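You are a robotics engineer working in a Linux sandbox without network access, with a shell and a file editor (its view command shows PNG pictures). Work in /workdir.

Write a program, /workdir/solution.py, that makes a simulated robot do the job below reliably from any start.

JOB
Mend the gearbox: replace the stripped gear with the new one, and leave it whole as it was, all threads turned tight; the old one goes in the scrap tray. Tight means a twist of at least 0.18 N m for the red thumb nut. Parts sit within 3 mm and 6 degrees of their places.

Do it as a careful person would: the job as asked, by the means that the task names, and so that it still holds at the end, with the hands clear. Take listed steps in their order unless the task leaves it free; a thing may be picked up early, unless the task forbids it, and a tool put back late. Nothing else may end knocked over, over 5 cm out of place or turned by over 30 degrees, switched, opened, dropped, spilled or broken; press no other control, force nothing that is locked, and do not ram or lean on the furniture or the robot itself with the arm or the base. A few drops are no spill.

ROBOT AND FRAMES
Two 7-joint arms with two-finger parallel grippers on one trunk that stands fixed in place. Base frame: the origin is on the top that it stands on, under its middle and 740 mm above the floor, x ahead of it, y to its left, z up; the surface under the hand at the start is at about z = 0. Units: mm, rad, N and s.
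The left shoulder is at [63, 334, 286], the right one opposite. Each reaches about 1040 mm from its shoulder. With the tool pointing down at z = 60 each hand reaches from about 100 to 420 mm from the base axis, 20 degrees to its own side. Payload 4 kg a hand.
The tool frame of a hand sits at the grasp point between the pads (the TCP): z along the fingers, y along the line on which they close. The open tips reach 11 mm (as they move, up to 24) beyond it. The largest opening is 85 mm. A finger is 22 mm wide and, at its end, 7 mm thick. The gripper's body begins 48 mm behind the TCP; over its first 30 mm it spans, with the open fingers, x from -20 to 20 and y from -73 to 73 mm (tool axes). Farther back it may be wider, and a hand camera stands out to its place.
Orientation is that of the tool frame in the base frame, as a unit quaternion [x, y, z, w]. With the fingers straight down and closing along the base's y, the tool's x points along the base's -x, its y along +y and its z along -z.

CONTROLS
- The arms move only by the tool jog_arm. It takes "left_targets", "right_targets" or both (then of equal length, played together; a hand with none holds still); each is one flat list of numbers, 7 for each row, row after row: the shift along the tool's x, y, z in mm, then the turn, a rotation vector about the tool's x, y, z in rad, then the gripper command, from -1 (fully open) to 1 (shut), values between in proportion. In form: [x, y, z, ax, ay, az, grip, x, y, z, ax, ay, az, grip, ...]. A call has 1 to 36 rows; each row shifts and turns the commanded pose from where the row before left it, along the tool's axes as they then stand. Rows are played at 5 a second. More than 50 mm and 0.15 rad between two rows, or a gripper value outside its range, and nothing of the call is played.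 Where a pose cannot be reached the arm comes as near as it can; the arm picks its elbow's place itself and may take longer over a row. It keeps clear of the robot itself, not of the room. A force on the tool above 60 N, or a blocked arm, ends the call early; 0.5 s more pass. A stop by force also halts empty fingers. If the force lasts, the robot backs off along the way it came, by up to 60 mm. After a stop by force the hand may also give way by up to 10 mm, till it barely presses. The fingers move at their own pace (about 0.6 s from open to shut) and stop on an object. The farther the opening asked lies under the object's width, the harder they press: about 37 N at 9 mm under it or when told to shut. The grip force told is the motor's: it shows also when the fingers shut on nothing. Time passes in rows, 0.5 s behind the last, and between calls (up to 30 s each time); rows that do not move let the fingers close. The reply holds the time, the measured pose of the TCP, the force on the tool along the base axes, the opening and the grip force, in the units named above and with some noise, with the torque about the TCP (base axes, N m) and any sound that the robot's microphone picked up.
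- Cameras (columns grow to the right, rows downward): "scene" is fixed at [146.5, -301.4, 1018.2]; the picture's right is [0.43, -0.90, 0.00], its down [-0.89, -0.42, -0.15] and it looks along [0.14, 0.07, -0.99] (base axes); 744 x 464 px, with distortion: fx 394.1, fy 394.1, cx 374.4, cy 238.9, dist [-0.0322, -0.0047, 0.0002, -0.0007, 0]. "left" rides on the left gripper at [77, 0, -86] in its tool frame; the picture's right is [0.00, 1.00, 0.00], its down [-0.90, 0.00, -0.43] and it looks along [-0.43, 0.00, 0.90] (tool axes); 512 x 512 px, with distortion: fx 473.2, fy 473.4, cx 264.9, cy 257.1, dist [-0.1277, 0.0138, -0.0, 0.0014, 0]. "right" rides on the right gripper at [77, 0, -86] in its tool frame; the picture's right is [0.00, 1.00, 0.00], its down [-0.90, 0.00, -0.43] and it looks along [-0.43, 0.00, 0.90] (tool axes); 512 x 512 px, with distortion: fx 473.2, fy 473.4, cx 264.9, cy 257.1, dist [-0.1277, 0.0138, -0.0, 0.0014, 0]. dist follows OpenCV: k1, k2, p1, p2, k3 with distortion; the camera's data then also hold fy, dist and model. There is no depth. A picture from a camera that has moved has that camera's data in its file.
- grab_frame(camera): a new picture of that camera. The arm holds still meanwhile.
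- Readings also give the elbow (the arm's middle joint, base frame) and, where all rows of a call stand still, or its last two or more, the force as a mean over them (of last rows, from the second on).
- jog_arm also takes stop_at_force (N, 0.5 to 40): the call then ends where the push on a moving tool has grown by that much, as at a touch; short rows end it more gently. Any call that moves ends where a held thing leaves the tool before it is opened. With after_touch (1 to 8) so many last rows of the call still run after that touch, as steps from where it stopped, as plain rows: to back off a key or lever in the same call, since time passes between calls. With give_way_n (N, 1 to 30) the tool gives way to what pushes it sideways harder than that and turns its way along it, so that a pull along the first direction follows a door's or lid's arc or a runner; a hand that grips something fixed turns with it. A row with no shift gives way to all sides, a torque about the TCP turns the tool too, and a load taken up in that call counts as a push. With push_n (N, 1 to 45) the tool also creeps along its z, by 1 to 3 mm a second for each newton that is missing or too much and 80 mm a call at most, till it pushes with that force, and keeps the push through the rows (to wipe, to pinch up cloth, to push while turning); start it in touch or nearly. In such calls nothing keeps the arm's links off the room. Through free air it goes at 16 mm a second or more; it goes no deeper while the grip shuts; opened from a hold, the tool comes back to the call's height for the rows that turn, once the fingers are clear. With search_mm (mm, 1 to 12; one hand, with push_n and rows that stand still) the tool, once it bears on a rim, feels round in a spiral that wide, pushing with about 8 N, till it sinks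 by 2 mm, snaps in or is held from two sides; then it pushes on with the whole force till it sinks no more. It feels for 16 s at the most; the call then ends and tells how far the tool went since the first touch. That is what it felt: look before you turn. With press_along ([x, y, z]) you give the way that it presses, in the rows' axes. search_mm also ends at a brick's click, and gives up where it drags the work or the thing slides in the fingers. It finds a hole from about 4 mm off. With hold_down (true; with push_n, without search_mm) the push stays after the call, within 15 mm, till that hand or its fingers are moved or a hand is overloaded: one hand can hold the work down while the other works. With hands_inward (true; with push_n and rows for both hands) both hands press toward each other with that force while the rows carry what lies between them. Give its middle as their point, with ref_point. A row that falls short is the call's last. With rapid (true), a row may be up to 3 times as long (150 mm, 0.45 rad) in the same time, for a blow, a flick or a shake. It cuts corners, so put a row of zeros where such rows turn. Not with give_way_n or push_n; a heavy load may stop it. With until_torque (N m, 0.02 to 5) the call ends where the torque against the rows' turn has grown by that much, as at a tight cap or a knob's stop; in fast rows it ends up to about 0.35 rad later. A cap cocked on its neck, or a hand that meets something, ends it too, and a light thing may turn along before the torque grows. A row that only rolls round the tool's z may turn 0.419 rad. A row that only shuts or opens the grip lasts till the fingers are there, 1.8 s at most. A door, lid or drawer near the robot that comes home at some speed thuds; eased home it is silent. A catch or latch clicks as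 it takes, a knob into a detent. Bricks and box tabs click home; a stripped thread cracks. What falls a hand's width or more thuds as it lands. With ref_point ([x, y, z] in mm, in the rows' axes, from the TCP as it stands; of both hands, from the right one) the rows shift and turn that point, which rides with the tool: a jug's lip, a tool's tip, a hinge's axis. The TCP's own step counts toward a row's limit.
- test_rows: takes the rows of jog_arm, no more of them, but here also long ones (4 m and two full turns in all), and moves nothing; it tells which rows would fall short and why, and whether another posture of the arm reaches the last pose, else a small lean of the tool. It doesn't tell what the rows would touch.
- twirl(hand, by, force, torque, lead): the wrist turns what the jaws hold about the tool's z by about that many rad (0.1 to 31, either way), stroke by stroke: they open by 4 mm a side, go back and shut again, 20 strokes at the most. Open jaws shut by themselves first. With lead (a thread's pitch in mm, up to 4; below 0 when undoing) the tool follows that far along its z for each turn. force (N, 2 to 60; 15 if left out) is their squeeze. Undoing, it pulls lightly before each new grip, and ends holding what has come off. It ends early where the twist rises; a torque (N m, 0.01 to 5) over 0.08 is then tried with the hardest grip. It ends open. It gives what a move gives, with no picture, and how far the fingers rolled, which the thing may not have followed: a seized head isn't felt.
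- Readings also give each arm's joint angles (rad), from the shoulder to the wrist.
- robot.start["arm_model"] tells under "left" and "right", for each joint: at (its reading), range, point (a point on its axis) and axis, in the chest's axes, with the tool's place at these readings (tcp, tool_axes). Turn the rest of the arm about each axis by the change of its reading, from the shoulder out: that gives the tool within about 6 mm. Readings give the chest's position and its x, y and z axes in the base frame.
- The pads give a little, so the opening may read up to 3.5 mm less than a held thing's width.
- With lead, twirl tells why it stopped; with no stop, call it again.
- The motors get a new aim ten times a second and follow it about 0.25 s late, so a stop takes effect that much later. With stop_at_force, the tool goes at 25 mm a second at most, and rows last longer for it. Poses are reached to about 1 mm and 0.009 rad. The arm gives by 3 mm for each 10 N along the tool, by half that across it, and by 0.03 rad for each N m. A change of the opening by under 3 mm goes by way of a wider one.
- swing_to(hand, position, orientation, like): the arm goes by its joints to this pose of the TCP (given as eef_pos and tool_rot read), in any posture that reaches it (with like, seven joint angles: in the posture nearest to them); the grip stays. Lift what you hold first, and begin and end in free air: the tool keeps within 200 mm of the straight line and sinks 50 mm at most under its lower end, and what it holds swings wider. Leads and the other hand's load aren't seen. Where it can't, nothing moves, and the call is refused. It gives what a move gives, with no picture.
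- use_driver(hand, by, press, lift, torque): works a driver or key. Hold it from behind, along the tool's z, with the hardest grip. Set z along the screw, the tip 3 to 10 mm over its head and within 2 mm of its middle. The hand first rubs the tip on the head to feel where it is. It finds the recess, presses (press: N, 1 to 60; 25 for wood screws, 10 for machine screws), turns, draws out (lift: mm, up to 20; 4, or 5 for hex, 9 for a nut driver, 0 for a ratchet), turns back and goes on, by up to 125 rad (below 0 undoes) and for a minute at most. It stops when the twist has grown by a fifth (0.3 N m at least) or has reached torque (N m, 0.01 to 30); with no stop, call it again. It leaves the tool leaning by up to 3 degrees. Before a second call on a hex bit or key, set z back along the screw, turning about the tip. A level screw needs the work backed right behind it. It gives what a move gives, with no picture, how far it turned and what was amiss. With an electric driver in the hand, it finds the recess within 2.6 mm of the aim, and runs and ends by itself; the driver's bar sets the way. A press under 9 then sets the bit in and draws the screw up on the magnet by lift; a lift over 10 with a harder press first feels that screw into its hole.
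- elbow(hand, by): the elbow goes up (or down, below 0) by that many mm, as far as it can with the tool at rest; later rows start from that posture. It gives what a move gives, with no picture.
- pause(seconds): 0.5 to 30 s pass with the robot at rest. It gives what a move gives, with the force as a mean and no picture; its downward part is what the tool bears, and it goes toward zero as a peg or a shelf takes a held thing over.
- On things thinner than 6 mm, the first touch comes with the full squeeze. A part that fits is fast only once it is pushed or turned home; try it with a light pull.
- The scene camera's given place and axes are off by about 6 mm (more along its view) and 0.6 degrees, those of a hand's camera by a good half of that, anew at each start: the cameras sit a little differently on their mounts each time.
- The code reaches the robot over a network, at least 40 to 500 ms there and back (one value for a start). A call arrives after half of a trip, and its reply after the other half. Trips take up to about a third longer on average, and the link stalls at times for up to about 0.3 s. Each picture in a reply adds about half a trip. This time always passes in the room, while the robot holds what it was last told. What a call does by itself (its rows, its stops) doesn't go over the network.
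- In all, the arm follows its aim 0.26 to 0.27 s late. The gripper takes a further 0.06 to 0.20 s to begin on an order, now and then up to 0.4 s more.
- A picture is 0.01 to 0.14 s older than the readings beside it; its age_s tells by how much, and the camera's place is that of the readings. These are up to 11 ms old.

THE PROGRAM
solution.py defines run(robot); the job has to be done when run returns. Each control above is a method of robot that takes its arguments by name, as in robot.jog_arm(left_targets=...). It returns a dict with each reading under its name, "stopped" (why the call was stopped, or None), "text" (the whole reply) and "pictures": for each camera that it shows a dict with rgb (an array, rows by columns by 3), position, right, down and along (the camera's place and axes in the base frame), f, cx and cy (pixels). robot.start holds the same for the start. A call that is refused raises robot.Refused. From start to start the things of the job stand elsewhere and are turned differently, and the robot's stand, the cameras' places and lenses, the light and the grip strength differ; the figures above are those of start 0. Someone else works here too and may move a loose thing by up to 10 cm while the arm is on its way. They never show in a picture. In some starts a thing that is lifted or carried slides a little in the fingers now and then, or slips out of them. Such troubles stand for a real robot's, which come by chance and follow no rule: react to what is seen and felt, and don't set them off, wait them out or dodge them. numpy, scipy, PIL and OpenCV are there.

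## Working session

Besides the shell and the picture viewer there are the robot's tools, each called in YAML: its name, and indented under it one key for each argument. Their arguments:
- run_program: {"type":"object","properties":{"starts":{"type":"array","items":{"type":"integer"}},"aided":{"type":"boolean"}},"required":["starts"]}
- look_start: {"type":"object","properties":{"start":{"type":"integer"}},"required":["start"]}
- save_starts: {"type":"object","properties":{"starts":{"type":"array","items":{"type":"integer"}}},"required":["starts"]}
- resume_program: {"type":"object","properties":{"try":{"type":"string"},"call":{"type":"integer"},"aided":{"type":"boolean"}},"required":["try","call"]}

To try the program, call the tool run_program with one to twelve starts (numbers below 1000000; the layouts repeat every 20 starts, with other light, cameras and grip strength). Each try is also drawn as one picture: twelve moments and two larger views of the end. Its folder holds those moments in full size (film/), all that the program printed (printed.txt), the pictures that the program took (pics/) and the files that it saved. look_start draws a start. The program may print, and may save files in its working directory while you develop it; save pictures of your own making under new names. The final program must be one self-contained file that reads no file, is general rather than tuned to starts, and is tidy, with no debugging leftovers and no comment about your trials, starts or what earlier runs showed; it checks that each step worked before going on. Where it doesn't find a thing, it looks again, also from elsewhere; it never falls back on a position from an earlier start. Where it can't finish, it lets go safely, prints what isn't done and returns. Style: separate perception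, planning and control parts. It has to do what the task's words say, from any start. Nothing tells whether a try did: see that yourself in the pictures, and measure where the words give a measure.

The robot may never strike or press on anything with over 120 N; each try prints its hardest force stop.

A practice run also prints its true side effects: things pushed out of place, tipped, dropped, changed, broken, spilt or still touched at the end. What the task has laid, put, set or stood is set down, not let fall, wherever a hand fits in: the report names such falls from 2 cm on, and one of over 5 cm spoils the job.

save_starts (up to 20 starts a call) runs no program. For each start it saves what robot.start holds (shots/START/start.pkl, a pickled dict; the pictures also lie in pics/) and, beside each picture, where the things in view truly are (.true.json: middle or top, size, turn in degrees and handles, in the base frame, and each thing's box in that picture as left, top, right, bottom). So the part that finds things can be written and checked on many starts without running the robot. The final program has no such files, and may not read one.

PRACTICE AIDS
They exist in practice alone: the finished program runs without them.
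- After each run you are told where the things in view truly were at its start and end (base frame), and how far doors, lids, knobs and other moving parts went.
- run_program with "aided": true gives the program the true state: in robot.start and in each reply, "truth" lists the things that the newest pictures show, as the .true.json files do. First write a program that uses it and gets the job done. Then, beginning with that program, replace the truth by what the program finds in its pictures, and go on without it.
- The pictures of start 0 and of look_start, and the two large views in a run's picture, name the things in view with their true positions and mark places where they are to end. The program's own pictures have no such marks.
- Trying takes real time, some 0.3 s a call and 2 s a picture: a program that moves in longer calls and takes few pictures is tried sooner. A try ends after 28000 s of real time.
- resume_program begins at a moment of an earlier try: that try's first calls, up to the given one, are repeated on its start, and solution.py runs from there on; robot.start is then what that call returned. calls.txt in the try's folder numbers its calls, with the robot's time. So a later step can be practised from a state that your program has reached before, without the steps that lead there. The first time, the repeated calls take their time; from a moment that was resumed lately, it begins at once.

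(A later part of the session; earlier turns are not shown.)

```bash
cd /workdir; cat src/00_model.py src/10_views.py
```

```text
"""Mends the gearbox: takes it apart, scraps the stripped gear, and builds it up with the new one.

The file has five parts: models of the things, perception, planning, control, and the job itself.
Units are mm, rad and N. A *stance* is a pose of a hand as (x, y, z, heading, lean): the heading is
the direction of the tool's x (the camera's side), the lean a turn about the line the fingers close on.
A part's pose is a 4 x 4 matrix whose origin is the middle of its underside and whose z is its axis.
"""
from contextlib import suppress
from dataclasses import dataclass, field, replace
from functools import lru_cache
from itertools import chain, combinations, islice, permutations, product

import cv2
import numpy as np
from scipy.ndimage import distance_transform_edt, map_coordinates
from scipy.optimize import least_squares
from scipy.spatial.transform import Rotation

TURN = 2 * np.pi
UP = np.array([0.0, 0.0, 1.0])


class Stuck(Exception):
    """The job cannot go on."""


class Retry(Exception):
    """A step went wrong in a way that looking again and starting it anew may mend."""


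# ======================================================================================================
# Geometry and models
# ======================================================================================================

def wrap(angle, period=TURN):
    return (angle + period / 2) % period - period / 2


def direction(angle):
    return np.stack([np.cos(angle), np.sin(angle)], axis=-1)


def bearing(vector):
    return np.arctan2(vector[1], vector[0])


def rigid(position=(0, 0, 0), rotvec=(0, 0, 0)):
    pose = np.eye(4)
    pose[:3, :3] = Rotation.from_rotvec(rotvec).as_matrix()
    pose[:3, 3] = position
    return pose


def upright(x, y, z=0.0, yaw=0.0):
    return rigid((x, y, z), (0, 0, yaw))


def yaw_of(pose):
    return bearing(pose[:2, 0])


def tilt_of(pose):
    return np.arccos(np.clip(pose[2, 2], -1, 1))


def carried(pose, points):
    """The points, given in the pose's own axes, in the axes that the pose is given in."""
    return np.asarray(points, float) @ pose[:3, :3].T + pose[:3, 3]


def tool_frame(stance):
    x, y, z, heading, lean = stance
    c, s, cl, sl = np.cos(heading), np.sin(heading), np.cos(lean), np.sin(lean)
    return np.array([[c * cl, s, c * sl, x], [s * cl, -c, s * sl, y], [sl, 0, -cl, z], [0, 0, 0, 1]])


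def stance_with(point_in_tool, point, heading, lean):
    """The stance that brings a point that rides with the tool to a point of the room."""
    offset = carried(tool_frame((0, 0, 0, heading, lean)), point_in_tool)
    return np.array([*(np.asarray(point) - offset), heading, lean])


def at_height(stance, z):
    return np.array([*stance[:2], z, *stance[3:]])


def raised(stance, by):
    return at_height(stance, stance[2] + by)


def between(start, end, shift, turn):
    """Stances on the straight way to end, start left out, at most shift and turn apart."""
    way = np.asarray(end) - start
    count = int(np.ceil(max(np.linalg.norm(way[:3]) / shift, np.linalg.norm(way[3:]) / turn, 1e-6)))
    return [start + way * (i + 1) / count for i in range(count)]


OPEN = 85.0
HAND_CAMERA = np.array([77.0, 0.0, -86.0])


def finger_reach(opening):
    """How far the fingertips reach beyond the TCP; they swing on links of 56.7 mm."""
    return np.sqrt(56.7 ** 2 - (opening / 2 - 5.5) ** 2) - 32


def finger_bodies(opening, margin):
    """The two fingers as the corners of convex bodies in the tool frame."""
    tip = finger_reach(opening) + margin
    sections = [(0, 7), (8, 8), (20, 15), (45, 22), (60, 34)]
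    return [np.array([(x * (11 + margin), side * (opening / 2 + y), tip - back)
                      for back, thick in sections for x in (-1, 1) for y in (-margin, thick + margin)])
            for side in (-1, 1)]


def hand_spheres(opening):
    """The hand and wrist as spheres (x, y, z, radius) in the tool frame."""
    tip, inner = finger_reach(opening), opening / 2
    spheres = [(0, y, -66, 18) for y in (-20, 0, 20)] + [(0, 0, z, 44) for z in range(-120, -330, -40)]
    spheres += [(-42, 0, -103, 22), (82, 0, -99, 21), (55, 0, -115, 12), (62, -28, -150, 20), (62, 28, -150, 20)]
    for side in (-1, 1):
        for back in range(2, 43, 5):
            for across in (2, 5 if back < 8 else 12):
                spheres += [(x, side * (inner + across), tip - back, 2) for x in (-9, -3, 3, 9)]
        for x in (-7, 7):
            spheres += [(x, side * (inner + 20), tip - 50, 10), (x, side * (inner / 2 + 39), tip - 70, 12),
                        (x, side * 57, -72, 15)]
    return np.array(spheres, float)


@dataclass
class Solid:
    """An upright prism whose plan is a rectangle (half its sides given) grown by a radius."""
    pose: np.ndarray
    top: float
    radius: float = 0.0
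    half: tuple = (0.0, 0.0)
    bottom: float = 0.0
    colour: str = None

    def corners(self):
        ways = direction((np.arange(16) + 0.5) * TURN / 16)
        plan = self.radius * ways + np.sign(ways) * self.half
        return carried(self.pose, [(*point, z) for point in plan for z in (self.bottom, self.top)])

    def flat_distance(self, points):
        local = np.abs((points[..., :2] - self.pose[:2, 3]) @ self.pose[:2, :2]) - self.half
        return np.linalg.norm(np.maximum(local, 0), axis=-1) + np.minimum(local.max(axis=-1), 0) - self.radius

    def distance(self, points):
        z = points[..., 2] - self.pose[2, 3]
        beside, over = self.flat_distance(points), np.maximum(z - self.top, self.bottom - z)
        return np.hypot(np.maximum(beside, 0), np.maximum(over, 0)) + np.minimum(np.maximum(beside, over), 0)


@dataclass(frozen=True)
class Kind:
    name: str
    colour: str
    tiers: tuple            # stacked cylinders (radius, bottom, top)
    grip_width: float
    grip_height: float      # of the fingertips over the underside
    teeth: int = 0          # of the wheel
    pinion: bool = False    # a pinion stands on the wheel, and the fingers take that

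    @property
    def radius(self):
        return max(self.tiers)[0]

    @property
    def height(self):
        return self.tiers[-1][2]

    @property
    def reach(self):
        """From its middle to its farthest edge."""
        return np.hypot(self.radius, self.height / 2)

    @property
    def reversible(self):
        return len(self.tiers) == 1

    def middle(self, pose):
        return carried(pose, (0, 0, self.height / 2))

    def rims(self, count):
        """Points on the upper and lower rim of each tier, in the part's own frame."""
        ways = direction(np.arange(count) * TURN / count)
        return np.array([(*radius * way, z) for radius, *ends in self.tiers for z in ends for way in ways])

    def solids(self, pose):
        if tilt_of(pose) > STANDING:
            top = carried(pose, self.rims(12))[:, 2].max()
            return [Solid(upright(*self.middle(pose)[:2]), top, self.reach, colour=self.colour)]
        solids = [Solid(pose, top, radius, bottom=bottom, colour=self.colour) for radius, bottom, top in self.tiers]
        if self is COVER:
            solids.append(Solid(pose @ upright(-KNOB, 0), PLATE[2], half=(PLATE[0] / 2, PLATE[1] / 2)))
        return solids

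    def spheres(self):
        """The part's outside as small spheres (x, y, z, radius) in its own frame."""
        ways = direction(np.arange(10) * TURN / 10)
        spheres = [(*(radius - 2) * way, z, 2) for radius, bottom, top in self.tiers
                   for z in (bottom + 2, top - 2) for way in ways]
        if self is COVER:
            spheres += [(x - KNOB, y, 2.5, 2.5) for x in np.linspace(-1, 1, 15) * PLATE[0] / 2
                        for y in np.linspace(-1, 1, 7) * PLATE[1] / 2]
        return np.array(spheres + [(0, 0, 2, 2)])


NUT = Kind("thumb nut", "red", ((8, 0, 4), (13, 4, 18)), 25.5, 5.0)
COVER = Kind("cover", "black", ((8, 5, 11), (11, 11, 29)), 22.0, 12.0)
LONG_SLEEVE = Kind("long sleeve", "pale", ((7.5, 0, 25.5),), 15.0, 10.0)
SHORT_SLEEVE = Kind("short sleeve", "brass", ((7.5, 0, 14.5),), 15.0, 3.0)
ORANGE_GEAR = Kind("orange gear", "orange", ((28, 0, 8.2), (13, 8.2, 24), (8, 24, 42)), 16.0, 26.0, 26)
GREEN_GEAR = Kind("green gear", "green", ((26, 0, 8.2), (14, 8.2, 20)), 27.5, 11.5, 24, True)
NEW_GEAR = Kind("new gear", "pale", ((28, 0, 8.2), (14, 8.2, 20)), 27.5, 11.5, 26, True)
OLD_GEAR = Kind("stripped gear", "brass", ((28, 0, 8.2), (14, 8.2, 20)), 27.5, 11.5, 26, True)
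STANDING = 0.3          # a part that is tilted by less than this is taken as one that stands
PINION_TEETH = 12
PLATE, KNOB = (212.0, 92.0, 5.0), -12.3     # the cover's sheet, and how far from its middle the knob stands
TRAY = (130.0, 110.0, 35.0)
TRAY_FLOOR = 4.0

# The gearbox's frame lies on the table under the cover's middle; its x points to the single stud.
STUDS = np.array([(-92.0, -32.0), (-92.0, 32.0), (92.0, 0.0)])
STUD_TOP, NUT_SEAT, PITCH = 79.0, 72.0, 1.0
THREAD = 35.0           # the angle from a nut's seat to where it leaves the thread
NUT_TOPS = np.column_stack([STUDS, np.full(3, NUT_SEAT + NUT.height)])
MOTOR, SHAFTS, SHAFT_TOP = -69.0, (-30.6, 5.8, 44.3), 72.0
SEATS = {COVER: (KNOB, 0, 67), LONG_SLEEVE: (SHAFTS[0], 0, 41), SHORT_SLEEVE: (SHAFTS[1], 0, 52),
         ORANGE_GEAR: (SHAFTS[2], 0, 43), GREEN_GEAR: (SHAFTS[1], 0, 32),
         OLD_GEAR: (SHAFTS[0], 0, 21), NEW_GEAR: (SHAFTS[0], 0, 21)}


def housing_solids(box):
    """What stays of the gearbox when all its loose parts are off."""
    solids = [Solid(box, 20, half=(105, 50)), Solid(box @ upright(MOTOR, 0), 32, 14, bottom=20, colour="brass")]
    steel = [Solid(box @ upright(-40, 61), 23, half=(38, 12)), Solid(box @ upright(-108, 0), 14, half=(5, 56))]
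    steel += [Solid(box @ upright(x, y), 10, half=(14, 17)) for x in (-92, 88) for y in (-65, 65)]
    steel += [Solid(box @ upright(x, 0), SHAFT_TOP, 4, bottom=20) for x in SHAFTS]
    for stud in STUDS:
        steel += [Solid(box @ upright(*stud), 67, 7.5, bottom=20), Solid(box @ upright(*stud), STUD_TOP, 3, bottom=67)]
    return solids + [replace(solid, colour="pale") for solid in steel]


def tray_solids(tray):
    long, wide = TRAY[0] / 2, TRAY[1] / 2
    walls = [Solid(tray @ upright(side * x, side * y), TRAY[2], 4, half, colour="brass") for side in (-1, 1)
             for x, y, half in ((long - 4, 0, (0, wide - 4)), (0, wide - 4, (long - 4, 0)))]
    return walls + [Solid(tray, TRAY_FLOOR, half=(long, wide), colour="brass")]


@dataclass(eq=False)
class Part:
    kind: Kind
    seat: np.ndarray            # its place in the gearbox, as a pose in the room
    pose: np.ndarray = None     # where it was last known to be
    place: str = "seat"         # or "table", "tray", "hand", "astray" (fallen or perched), "lost"
    turned: float = 0.0         # how far a nut has been undone
    setbacks: int = 0           # in moving it to its present goal
    not_at: list = field(default_factory=list)      # points where it seemed to be, but the fingers found nothing

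    @property
    def name(self):
        return self.kind.name

    @property
    def on_axis(self):
        """Whether it is on its own shaft or studs, seated or not."""
        off = self.pose[:3, 3] - self.seat[:3, 3]
        return np.hypot(*off[:2]) < 4 and off[2] > -4 and tilt_of(self.pose) < STANDING


@dataclass
class Hold:
    part: Part
    pose: np.ndarray            # of the part, in the tool frame
    width: float
    lean: float                 # with which it was picked up
    seen: bool = False          # whether the camera has confirmed the pose

# ======================================================================================================
# Perception
# ======================================================================================================

class Camera:
    """What is learnt about a camera: how it really sits on its mount, and its colour cast."""

    TABLE_TINT = np.array([-0.20, 0.0, 0.17])

    def __init__(self):
        self.mount = np.eye(4)
        self.calibrated = False
        self.casts = []

    def gains(self, rgb):
        """The factors that take out of a picture the cast that the blue table shows."""
        coarse = np.log(cv2.blur(rgb, (5, 5))[::4, ::4] + 1.0)
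        tint = coarse - coarse[..., 1:2]
        table = (np.abs(tint - self.TABLE_TINT).max(axis=2) < 0.12) & (coarse[..., 1] > np.log(40))
        if table.mean() > 0.2:
            self.casts.append(np.median(tint[table], axis=0) - self.TABLE_TINT)
        cast = np.median(self.casts, axis=0) if self.casts else np.zeros(3)
        return np.exp(-cast).astype(np.float32)


class View:
    """A picture with the place that it was taken from."""

    def __init__(self, picture, camera, tool=None, opening=None):
        self.camera, self.tool, self.opening = camera, tool, opening
        self.rgb, self.gains = picture["rgb"], camera.gains(picture["rgb"])
        axes = np.column_stack([picture["right"], picture["down"], picture["along"]])
        self.given = rigid(picture["position"], Rotation.from_matrix(axes).as_rotvec())
        self.matrix = np.array([[picture["f"], 0, picture["cx"]], [0, picture["fy"], picture["cy"]], [0, 0, 1]])
        self.distortion = np.array(picture["dist"], float)
        self.size = np.array(self.rgb.shape[1::-1])
        self._masks = {}

    @property
    def image(self):
        return self.rgb * self.gains

    @property
    def pose(self):
        return self.given @ self.camera.mount

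    @property
    def eye(self):
        return self.pose[:3, 3]

    @lru_cache(maxsize=8)
    def slopes(self):
        """How the logarithm of each colour changes from column to column, and from row to row."""
        levels = np.log(cv2.GaussianBlur(self.image, (0, 0), 0.8) + 20)
        free = ~self.mask("fingers")[..., None]
        return cv2.Sobel(levels, -1, 1, 0, scale=1 / 8) * free, cv2.Sobel(levels, -1, 0, 1, scale=1 / 8) * free

    def project(self, points, pose=None):
        """The pixels of points; those well out of view come out far outside the picture."""
        pose = self.pose if pose is None else pose
        local = (np.asarray(points, float) - pose[:3, 3]) @ pose[:3, :3]
        depth = np.maximum(local[..., 2], 1.0)
        x, y = local[..., 0] / depth, local[..., 1] / depth
        k1, k2, p1, p2, k3 = self.distortion
        r2 = x * x + y * y
        near = np.minimum(r2, 1.6)
        radial = 1 + near * (k1 + near * (k2 + near * k3))
        pixels = np.stack([x * radial + 2 * p1 * x * y + p2 * (r2 + 2 * x * x),
                           y * radial + 2 * p2 * x * y + p1 * (r2 + 2 * y * y)], axis=-1)
        pixels = pixels * self.matrix.diagonal()[:2] + self.matrix[:2, 2]
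        return np.where(((local[..., 2] > 1) & (r2 < 4))[..., None], pixels, -1e4)

    def on_plane(self, pixels, z):
        """The points at height z that the pixels show."""
        flat = cv2.undistortPoints(np.reshape(pixels, (-1, 1, 2)).astype(float), self.matrix, self.distortion)[:, 0]
        rays = np.column_stack([flat, np.ones(len(flat))]) @ self.pose[:3, :3].T
        return self.eye + rays * ((z - self.eye[2]) / np.minimum(rays[:, 2], -1e-3))[:, None]

    def scale_at(self, point):
        """Pixels to the mm."""
        return self.matrix[0, 0] / max((np.asarray(point) - self.eye) @ self.pose[:3, 2], 1.0)

    def inside(self, pixels, border=0):
        return np.all((pixels >= border) & (pixels <= self.size - 1 - border), axis=-1)

    def at(self, mask, points):
        """A mask's values at points of the room; False out of view."""
        pixels = self.project(points)
        inside = self.inside(pixels)
        columns, rows = np.moveaxis(np.where(inside[..., None], pixels, 0).round().astype(int), -1, 0)
        return inside & mask[rows, columns].astype(bool)

    def drawn(self, *bodies):
        """The mask of convex bodies, each given by points."""
        mask = np.zeros(self.rgb.shape[:2], np.uint8)
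        for points in bodies:
            pixels = self.project(points)
            pixels = pixels[pixels[:, 0] > -1e4]
            if len(pixels) > 2:
                cv2.fillConvexPoly(mask, cv2.convexHull((pixels * 16).round().astype(np.int32)), 1, shift=4)
        return mask.astype(bool)

    def mask(self, name):
        """The pixels of a colour that the fingers don't cover; or those that they do."""
        if name not in self._masks:
            if name != "fingers":
                self._masks[name] = colour_mask(self.image, name) & ~self.mask("fingers")
            else:
                bodies = [] if self.tool is None else finger_bodies(self.opening, 0.3 if self.camera.calibrated else 4)
                self._masks[name] = self.drawn(*(carried(self.tool, body) for body in bodies))
        return self._masks[name]

    def blobs(self, colour, least=12, besides=()):
        """The patches of a colour that the solids don't account for, each as the pixels of its outline."""
        known = self.drawn(*(solid.corners() for solid in besides)).astype(np.uint8)
        square = np.ones((3, 3), np.uint8)
        mask = (self.mask(colour) & (cv2.dilate(known, square, iterations=2) == 0)).astype(np.uint8)
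        mask = cv2.morphologyEx(cv2.morphologyEx(mask, cv2.MORPH_CLOSE, square), cv2.MORPH_OPEN, square)
        outlines, _ = cv2.findContours(mask, cv2.RETR_EXTERNAL, cv2.CHAIN_APPROX_NONE)
        return [outline[:, 0].astype(np.float32) for outline in outlines if cv2.contourArea(outline) >= least]


def colour_mask(image, colour):
    smooth = cv2.GaussianBlur(image, (0, 0), 1.5 if colour == "table" else 0.8)
    red, green, blue = np.moveaxis(np.log(smooth + 4), 2, 0)
    redness, yellowness, level = red - green, green - blue, smooth.max(axis=2)
    warmth = redness + yellowness
    if colour == "table":
        return (warmth < -0.16) & (warmth > -0.62) & (np.abs(yellowness - redness - 0.03) < 0.12) & (level > 38)
    if colour == "red":
        return (redness > 0.3 + np.maximum(2 * yellowness, -0.1)) & (level > 22)
    if colour == "orange":
        return (redness > 0.4 + 0.15 * np.maximum(yellowness, 0)) & (yellowness > 0.3 * redness - 0.1) & (level > 30)
    if colour == "yellow":
        return (redness > 0.1) & (redness < 0.55) & (yellowness > 0.55) & (level > 40)
    if colour == "brass":
        return (redness > -0.1) & (redness < 0.4 + 0.15 * yellowness) & (yellowness > 0.2 + 0.4 * redness) & (level > 14)
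    if colour == "green":
        return (yellowness - redness > 0.4) & (redness < -0.15) & (level > 14)
    if colour == "pale":
        return (warmth > -0.14) & (warmth < 0.36) & (np.abs(yellowness - redness) < 0.15) & (level > 0.8 * np.median(level) + 25 * (warmth > 0.12))
    if colour == "black":
        return (level < 0.5 * np.median(level)) & (np.abs(warmth) < 0.6) & (np.abs(yellowness - redness) < 0.3)
    raise ValueError(colour)
```

```bash
cd /workdir; cat src/11_fit.py src/12_survey.py
```

```text
class Outline:
    """Edges of a part in its own frame, as short arcs: points and outward normals, each arcs x 5 x 3.
    Arcs with the same ring number belong to one edge, which blur may show a little wider or narrower."""

    ALONG = np.linspace(0.1, 0.9, 5)

    def __init__(self, points, normals, rings):
        self.points, self.normals, self.rings = points, normals, rings

    @classmethod
    def circle(cls, radius, z, arcs=12, middle=(0, 0)):
        angles = (np.arange(arcs)[:, None] + cls.ALONG) * TURN / arcs
        normals = np.dstack([direction(angles), np.zeros_like(angles)])
        return cls(radius * normals + [*middle, z], normals, np.zeros(arcs, int))

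    @classmethod
    def lines(cls, starts, ends, z):
        """Straight arcs between points given as complex numbers; the part lies on their left."""
        points = starts[:, None] + (ends - starts)[:, None] * cls.ALONG
        normals = (-1j * (ends - starts) / np.abs(ends - starts))[:, None] + 0 * points
        return cls(np.dstack([points.real, points.imag, np.full(points.shape, z)]),
                   np.dstack([normals.real, normals.imag, np.zeros(points.shape)]), np.zeros(len(starts), int))

    @classmethod
    def flanks(cls, teeth, phase, root, tip, z):
        """The flanks of teeth; root and tip are radius + 1j * half the tooth's width there."""
        turns = np.exp(1j * TURN * (np.arange(teeth) + phase) / teeth)
        return cls.lines(np.outer([np.conj(root), tip], turns).ravel(), np.outer([np.conj(tip), root], turns).ravel(), z)

    def __add__(self, other):
        return Outline(np.vstack([self.points, other.points]), np.vstack([self.normals, other.normals]),
                       np.append(self.rings, other.rings + self.rings.max(initial=-1) + 1))

    def __getitem__(self, chosen):
        return Outline(self.points[chosen], self.normals[chosen], self.rings[chosen])

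    def __len__(self):
        return len(self.rings)

    def shown(self, view, pose, solids=()):
        """The arcs that are in the picture and not behind the fingers or the solids."""
        points = carried(pose, self.points)
        seen = (view.inside(view.project(points), 4) & ~view.at(view.mask("fingers"), points)).all(axis=1)
        rays = view.eye - points[:, 2]
        rays = points[:, 2] + np.geomspace(2, 70, 16)[:, None, None] * rays / np.linalg.norm(rays, axis=1, keepdims=True)
        for solid in solids:
            seen &= solid.distance(rays).min(axis=0) > 0
        return self[seen]

    def pixels(self, view, pose):
        """Where the points show, their normals in the picture, and the pixels to the mm along those."""
        points, normals = carried(pose, self.points), self.normals @ pose[:3, :3].T
        pixels = view.project(points)
        along = view.project(points + 0.1 * np.cross(pose[:3, 2], normals)) - pixels
        across = np.stack([-along[..., 1], along[..., 0]], axis=-1)
        across /= np.linalg.norm(across, axis=-1, keepdims=True) + 1e-9
        scale = 10 * np.sum((view.project(points + 0.1 * normals) - pixels) * across, axis=-1)
        return pixels, across * np.sign(scale)[..., None], np.abs(scale)


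def outlines_of(kind):
    """The edges that tell where a part stands, and those that only tell how it is turned."""
    circle, (radius, _, top) = Outline.circle, kind.tiers[-1]
    if kind is NUT:
        return circle(3.2, top) + circle(4.75, top), None
    if kind is COVER:
        corners = np.array([-1 - 1j, 1 - 1j, 1 + 1j, -1 + 1j, -1 - 1j])
        corners = corners.real * PLATE[0] / 2 - KNOB + 1j * corners.imag * PLATE[1] / 2
        sides = [np.linspace(start, end, int(abs(end - start) / 12))[1:-1] for start, end in zip(corners, corners[1:])]
        sheet = [Outline.lines(side[:-1], side[1:], PLATE[2]) for side in sides]
        return circle(10.6, top - 0.9, 16) + circle(10.6, 11.5, 16) + circle(8, 5.4), sum(sheet[1:], sheet[0])
    if not kind.teeth:
        return circle(7.3, top) + circle(5.1, top) + circle(7.4, 0), None
    wheel = Outline.flanks(kind.teeth, 0.5, kind.radius - 4 + 2.15j, kind.radius - 0.4 + 0.9j, kind.tiers[0][2])
    if not kind.pinion:
        return wheel + circle(6.2, top), None
    return wheel + circle(4.3, top), Outline.flanks(PINION_TEETH, 0, 9.8 + 1.25j, 12.5 + 0.3j, top)


def edge_contrast(view, pixels, normals):
    """How strongly the colour steps across each arc, for any number of sets of arcs."""
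    flat = pixels.reshape(-1, pixels.shape[-3] * 5, 2).astype(np.float32)
    slopes = [cv2.remap(slope, flat[..., 0], flat[..., 1], cv2.INTER_LINEAR).reshape(*pixels.shape[:-1], 3)
              for slope in view.slopes()]
    return np.linalg.norm((slopes[0] * normals[..., :1] + slopes[1] * normals[..., 1:]).mean(axis=-2), axis=-1)


def search_outline(view, outline, pose, reach, turns=(0,), strong=0.15):
    """The pose, shifted by up to reach and turned by one of the turns, at which the outline lies best on edges."""
    step = max(0.5, 1 / view.scale_at(pose[:3, 3]))
    span = step * np.arange(-(reach // step), reach // step + 1)
    shifts = np.stack(np.meshgrid(span, span), axis=-1).reshape(-1, 2)
    shifts = shifts[np.linalg.norm(shifts, axis=1) <= reach] @ pose[:3, :2].T
    best, most = pose, -1
    for turn in turns:
        turned = pose @ upright(0, 0, 0, turn)
        points, normals = carried(turned, outline.points), outline.pixels(view, turned)[1]
        for some in np.array_split(shifts, len(shifts) // 1000 + 1):
            scores = np.tanh(edge_contrast(view, view.project(points + some[:, None, None]), normals) / strong).sum(axis=1)
            if scores.max() > most:
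                best, most = rigid(some[np.argmax(scores)]) @ turned, scores.max()
    return best


def fit_outline(view, outline, pose, faint=0.02):
    """Shifts and turns the pose a little, so that the outline lies on the view's edges.
    Gives that pose and, for each arc, whether it then does."""
    spreads, widenings = np.array([2, 2, 0.05]), np.full(outline.rings.max() + 1, 0.2)
    values = np.zeros(3 + len(widenings))

    def pose_at(values):
        return pose @ upright(values[0], values[1], 0, values[2])

    for window in (3.0, 2.0, 1.5):
        pixels, normals, scale = outline.pixels(view, pose_at(values))
        scale = scale.mean(axis=1)
        offsets = np.linspace(-window, window, 25)[:, None] + values[3:][outline.rings] * scale
        contrast = edge_contrast(view, pixels + offsets[..., None, None] * normals, normals)
        peaks = (contrast[1:-1] > contrast[:-2]) & (contrast[1:-1] >= contrast[2:]) & (contrast[1:-1] > faint)
        appeal = peaks * contrast[1:-1] * np.hanning(31)[4:-4, None]
        seen, found = offsets[np.argmax(appeal, axis=0) + 1, np.arange(len(outline))], peaks.any(axis=0)

        def errors(values):
            moved = view.project(carried(pose_at(values), outline.points)) - pixels
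            misses = np.sum(moved * normals, axis=-1).mean(axis=1) + values[3:][outline.rings] * scale - seen
            return np.concatenate([misses * found, 0.3 * values[:3] / spreads, 0.8 * values[3:] / widenings])

        fit = least_squares(errors, values, loss="cauchy", f_scale=0.6, max_nfev=15, x_scale=[*spreads, *widenings])
        values = fit.x
    return pose_at(values), found & (np.abs(fit.fun[:len(outline)]) < 0.8)


def measure(view, kind, pose, reach, solids=(), swing=0.15, least=0.62):
    """The pose of a standing part within reach of the given pose, or None if less than the least share of its
    edges shows. The solids may hide some. A gear may be turned any way, a cover by up to swing."""
    body, detail = outlines_of(kind)

    def shown(outline, pose):
        return outline.shown(view, pose, [*solids, *kind.solids(pose)[:len(kind.tiers)]])

    def fitted(outline, pose, **options):
        arcs = shown(outline, pose)
        pose, on_edge = fit_outline(view, arcs, pose, **options) if len(arcs) > 5 else (None, [0])
        return pose if np.mean(on_edge) >= least else None

    arcs = shown(body, pose)
    if len(arcs) < 6:
        return None
    turns = np.arange(-4, 5) * TURN / 9 / kind.teeth if kind.teeth else (0,)
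    found = fitted(body, search_outline(view, arcs, pose, reach, turns))
    if found is None:
        return None
    pose = found if kind.teeth else pose @ upright(*(np.linalg.inv(pose) @ found)[:2, 3])
    if kind.pinion:
        count = kind.teeth // np.gcd(kind.teeth, PINION_TEETH)
        return search_outline(view, detail, pose, 0, (np.arange(count) - count // 2) * TURN / kind.teeth)
    if kind is COVER and swing:
        turned = search_outline(view, detail, pose, 0, np.arange(-swing, swing, 0.008), strong=0.04)
        turned = search_outline(view, detail, turned, 1.5, np.arange(-0.04, 0.041, 0.004), strong=0.04)
        turned = fitted(detail, turned, faint=0.006)
        return None if turned is None else pose @ upright(0, 0, 0, yaw_of(turned) - yaw_of(pose))
    return pose


def recognise(view, kind, pose, reach, solids=(), swing=0.15):
    """As measure, but the part's widest face must also show its colour; steel has none of its own."""
    pose = measure(view, kind, pose, reach, solids, swing)
    if pose is None or kind is LONG_SLEEVE:
        return pose
    face = Outline.circle(0.75 * kind.radius + 0.6, max(kind.tiers)[2], 24)
    face = face.shown(view, pose, [*solids, *kind.solids(pose)[:len(kind.tiers)]])
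    return pose if len(face) and view.at(view.mask(kind.colour), carried(pose, face.points)).mean() > 0.5 else None


def pose_through(model, seen):
    """The upright pose that brings the model's points nearest to the seen ones."""
    model, seen = (np.asarray(points)[:, 0] + 1j * np.asarray(points)[:, 1] for points in (model, seen))
    yaw = np.angle(np.vdot(model - model.mean(), seen - seen.mean()))
    origin = seen.mean() - model.mean() * np.exp(1j * yaw)
    return upright(origin.real, origin.imag, 0, yaw)


def footprints(view, colour, z, least=12):
    """The patches of a colour, laid on the plane at height z: middle, sides and yaw of the box round each."""
    for outline in view.blobs(colour, least):
        if view.inside(outline, 2).all():
            middle, sides, degrees = cv2.minAreaRect(view.on_plane(outline, z)[:, :2].astype(np.float32))
            turn = TURN / 4 * (sides[1] > sides[0])
            yield np.array(middle), sorted(sides, reverse=True), np.radians(degrees) + turn


def find_gearbox(views):
    """The gearbox's rough pose, from red patches that stand as its three nuts do; or None."""
    spots = np.array([middle for view in views for middle, sides, _ in footprints(view, "red", NUT_TOPS[0, 2] - 4)
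                      if sides[1] > 17 and sides[0] < 48]).reshape(-1, 2)
    best, most = None, 0
    span = np.linalg.norm(STUDS[2] - STUDS[0])
    for first, second in permutations(spots, 2):
        if abs(np.linalg.norm(first - second) - span) > 14:
            continue
        pose = pose_through(STUDS[[0, 2]], [first, second])
        near = np.linalg.norm(carried(pose, NUT_TOPS)[:, None, :2] - spots, axis=2) < 15
        if near.any(axis=1).all() and near.sum() > most:
            studs, found = np.nonzero(near)
            best, most = pose_through(STUDS[studs], spots[found]), near.sum()
    return best


def find_tray(views):
    """The tray's pose, from the pictures that show all of its rim; or None."""
    found = [(middle, yaw, view.scale_at((*middle, 0))) for view in views
             for middle, sides, yaw in footprints(view, "yellow", TRAY[2], 300)
             if abs(sides[0] - TRAY[0]) < 16 and abs(sides[1] - TRAY[1]) < 16]
    if not found:
        return None
    middle, yaw, _ = max(found, key=lambda sighting: sighting[2])
    return upright(*middle, 0, yaw)


def nut_top(view, seat, reach):
    """The pixel of the middle of the top of a nut that stands within reach of the seat; or None."""
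    if len(Outline.circle(10, NUT.height).shown(view, seat)) < 12:
        return None
    pose = recognise(view, NUT, seat, reach)
    return None if pose is None else view.project(carried(pose, (0, 0, NUT.height)))


def calibrate(camera, views, box, box_is_exact):
    """Finds how the camera sits on its mount, and the gearbox's exact pose, from views of the nuts.
    Gives that pose, or None if the views don't settle it."""
    trust = np.full(4, 10.0) if box_is_exact else np.array([0, 0, 1 / 3, 0])
    expected = np.array([*box[:3, 3], yaw_of(box) * 100])
    for reach in (14, 2):
        seen = [(view, i, nut_top(view, box @ upright(*stud, NUT_SEAT), reach))
                for view in views for i, stud in enumerate(STUDS)]
        seen = [(view, i, pixel) for view, i, pixel in seen if pixel is not None]
        if len(seen) < (6 if box_is_exact else 10) or len({i for _, i, _ in seen}) < 3:
            break

        def errors(p):
            mount, tops = rigid(p[:3], p[3:6] / 500), carried(upright(*p[6:9], p[9] / 100), NUT_TOPS)
            misses = [view.project(tops[i], view.given @ mount) - pixel for view, i, pixel in seen]
            return np.concatenate([*misses, p[:6] / 10, (p[6:] - expected) * trust])

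        fit = least_squares(errors, [*np.zeros(6), *expected], loss="soft_l1", f_scale=0.5)
        camera.mount, box = rigid(fit.x[:3], fit.x[3:6] / 500), upright(*fit.x[6:9], fit.x[9] / 100)
    else:
        camera.calibrated = np.median(np.abs(fit.fun[:2 * len(seen)])) < 0.8
    if not camera.calibrated:
        camera.mount = np.eye(4)
    return box if camera.calibrated else None


class TableMap:
    """How high things may stand: whatever a picture shows bare table behind is empty, and so is all above it."""

    CELL, TOP = 8.0, 288.0
    CORNER, SHAPE = np.array([-280.0, -1120.0]), (145, 280)

    def __init__(self):
        self.cells = self.CORNER + self.CELL * np.moveaxis(np.indices(self.SHAPE), 0, -1)
        self.height = np.full(self.SHAPE, self.TOP)
        self._known = {}

    def carve(self, view):
        doubt = 5 if view.camera.calibrated else 13
        bare = cv2.erode(view.mask("table").astype(np.uint8), cv2.getStructuringElement(cv2.MORPH_ELLIPSE, (doubt, doubt)))
        for z in np.arange(0, self.TOP, 2 * self.CELL):
            open_question = self.height > z
            cells = self.cells[open_question]
            empty = view.at(bare, np.column_stack([cells, np.full(len(cells), z)]))
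            if empty.any():
                self.height[open_question] = np.where(empty, z, self.height[open_question])
                self._known = {}

    def leave_out(self, solid, margin):
        """Forgets a thing that is modelled by itself."""
        self.height[solid.flat_distance(self.cells) < margin] = 0
        self._known = {}

    def room_around(self, points, height):
        """How far points of the table are from the nearest thing that may be higher than this."""
        if height not in self._known:
            self._known[height] = distance_transform_edt(np.pad(self.height <= height, 1))[1:-1, 1:-1]
        index = (points[..., :2] - self.CORNER) / self.CELL
        return (self._sample(height, index) - 0.5) * self.CELL

    def to_wall(self, points):
        """How far points are from the table's edges ahead of the robot, where a wall may stand."""
        if "wall" not in self._known:
            bare = cv2.morphologyEx((self.height == 0).astype(np.uint8), cv2.MORPH_OPEN, np.ones((7, 7), np.uint8))
            _, labels, stats, _ = cv2.connectedComponentsWithStats(bare, connectivity=4)
            table = self.cells[labels == 1 + np.argmax(stats[1:, cv2.CC_STAT_AREA])]
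            ways = direction(np.radians(cv2.minAreaRect(table.astype(np.float32))[2]) + np.arange(4) * TURN / 4)
            ways = ways[ways[:, 0] > 0.5].T
            self._known["wall"] = ((table @ ways).max(axis=0) - self.cells @ ways).min(axis=-1)
        return self._sample("wall", (points[..., :2] - self.CORNER) / self.CELL)

    def _sample(self, name, index):
        return map_coordinates(self._known[name], np.moveaxis(index, -1, 0), order=1, mode="nearest")

    def distance(self, points):
        """How far points of the room are from the nearest thing."""
        if "space" not in self._known:
            self._known["space"] = distance_transform_edt(np.arange(0, self.TOP + 120, self.CELL) >= self.height[..., None])
        index = (points - [*self.CORNER, 0]) / self.CELL
        return (self._sample("space", index) - 0.5) * self.CELL
```

```bash
cd /workdir; cat src/13_search.py
```

```text
def patches(view, kind, solids):
    """The patches that have a part's colour and size and that the solids don't account for.
    Gives each as its pixels, with the point where the part's middle would be if it lay on the table."""
    alike = [solid for solid in solids if solid.colour == kind.colour]
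    for outline in view.blobs(kind.colour, besides=alike):
        middle, radius = cv2.minEnclosingCircle(view.on_plane(outline, kind.height / 2)[:, :2].astype(np.float32))
        if 0.5 * kind.radius < radius < 1.5 * kind.reach + 3:
            yield outline, np.array([*middle, kind.height / 2])


def sightings(view, kind, solids):
    """Points where the view may show a part of this kind, among bare table and known things."""
    known = view.mask("table") | view.drawn(*(solid.corners() for solid in solids))
    round_about = Outline.circle(kind.reach + 8, 0).points
    return [point for _, point in patches(view, kind, solids) if view.at(known, point + round_about).mean() > 0.6]


def agreed(views, kind, pose, reach, solids, swing=0.15):
    """The most poses of a standing part, one from each view, that agree; none unless two do."""
    poses = [recognise(view, kind, pose, reach, solids, swing) for view in views]
    poses = [pose for pose in poses if pose is not None]
    limit = 1.5 if all(view.camera.calibrated for view in views) else 12
    groups = [[other for other in poses if np.linalg.norm((other - pose)[:3, 3]) < limit] for pose in poses]
    return max((group for group in groups if len(group) > 1), key=len, default=[])


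def find_on_axis(views, part, solids):
    """The pose of a part that stands, at any height, on its own shaft or studs; or None."""
    heights = np.arange(part.seat[2, 3], STUD_TOP + 4 if part.kind in (NUT, COVER) else SHAFT_TOP + 2, 1.5)
    groups = [agreed(views, part.kind, upright(*part.seat[:2, 3], z, yaw_of(part.seat)), 2, solids) for z in heights]
    groups = [group for group in groups if group]
    if not groups:
        return None
    return min(groups, key=lambda group: np.std(group, axis=0)[:2, 3].sum() - len(group))[0]


def fit_silhouettes(views, kind, point, solids):
    """The pose, in any attitude, of a part near the point, from the convex hulls of its patches; or None."""
    ways, rims = direction(np.arange(24) * TURN / 24).T, kind.rims(24) - kind.height / 2 * UP
    seen = []
    for view in views:
        near = [(np.linalg.norm(middle - point), outline) for outline, middle in patches(view, kind, solids)]
        distance, outline = min(near, key=lambda item: item[0], default=(np.inf, None))
        if distance < 45 + kind.reach:
            seen.append((view, (outline @ ways).max(axis=0) + 0.5))
    if len(seen) < 2:
        return None

    def pose_at(values, attitude):
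        return rigid(values[:3]) @ attitude @ rigid(rotvec=(*values[3:] / 20, 0))

    def errors(values, attitude):
        points = carried(pose_at(values, attitude), rims)
        spare = np.concatenate([((view.project(points) @ ways).max(axis=0) - hull) / view.scale_at(values[:3])
                                for view, hull in seen])
        lowest = points[:, 2].min()
        return np.append(spare * np.where(spare > 0, 0.7, 1), [3 * min(lowest, 0), 4 * np.tanh(lowest / 2)])

    attitudes = [rigid(), rigid(rotvec=(np.pi, 0, 0))]
    attitudes += [upright(0, 0, 0, yaw) @ rigid(rotvec=(0, np.pi / 2, 0)) for yaw in np.arange(6) * TURN / 6]
    fits = [(least_squares(errors, [*point, 0, 0], loss="soft_l1", f_scale=0.5, max_nfev=30, args=(start,)), start)
            for start in attitudes[:1 if kind is COVER else None]]
    fit, attitude = min(fits, key=lambda item: item[0].cost)
    pose = pose_at(fit.x, attitude)
    if kind.reversible and tilt_of(pose) > np.pi / 2:
        pose = pose @ rigid(rotvec=(np.pi, 0, 0))
    return pose @ upright(0, 0, -kind.height / 2) if np.median(np.abs(fit.fun)) < 1.0 else None


def locate(views, kind, point, solids):
    """The pose of a part near the point, however it lies; or None if the views show none."""
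    rough = fit_silhouettes(views, kind, point, solids)
    if rough is not None and kind is NUT and tilt_of(rough) > np.pi / 3:
        return rough
    x, y, z = (point if rough is None else kind.middle(rough)) - kind.height / 2 * UP
    for height in (0, z) if z > 4 else (0,):
        poses = agreed(views, kind, upright(x, y, height), 14 if rough is None else 8, solids, swing=np.pi)
        if poses:
            return upright(*np.mean(poses, axis=0)[:2, 3], height, yaw_of(poses[0]))
    if rough is not None and (kind is COVER or tilt_of(rough) < STANDING):
        return upright(x, y, max(z, 0.5))
    return rough


def shows_tray(view, tray):
    """Whether the view bears out that the tray still stands at this pose."""
    edge = np.array([point for t in np.linspace(-1, 1, 9) for point in ((t, -1), (t, 1), (-1, t), (1, t))])
    half = np.array(TRAY[:2]) / 2
    inner, outer = (carried(tray, np.column_stack([edge * (half + grown), np.full(len(edge), z)]))
                    for grown, z in ((-10, TRAY[2]), (28, TRAY[2])))
    amiss = view.at(view.mask("table"), inner).sum() + view.at(view.mask("yellow"), outer).sum()
    return amiss < 3 and view.at(view.mask("yellow"), inner).sum() > 3
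```

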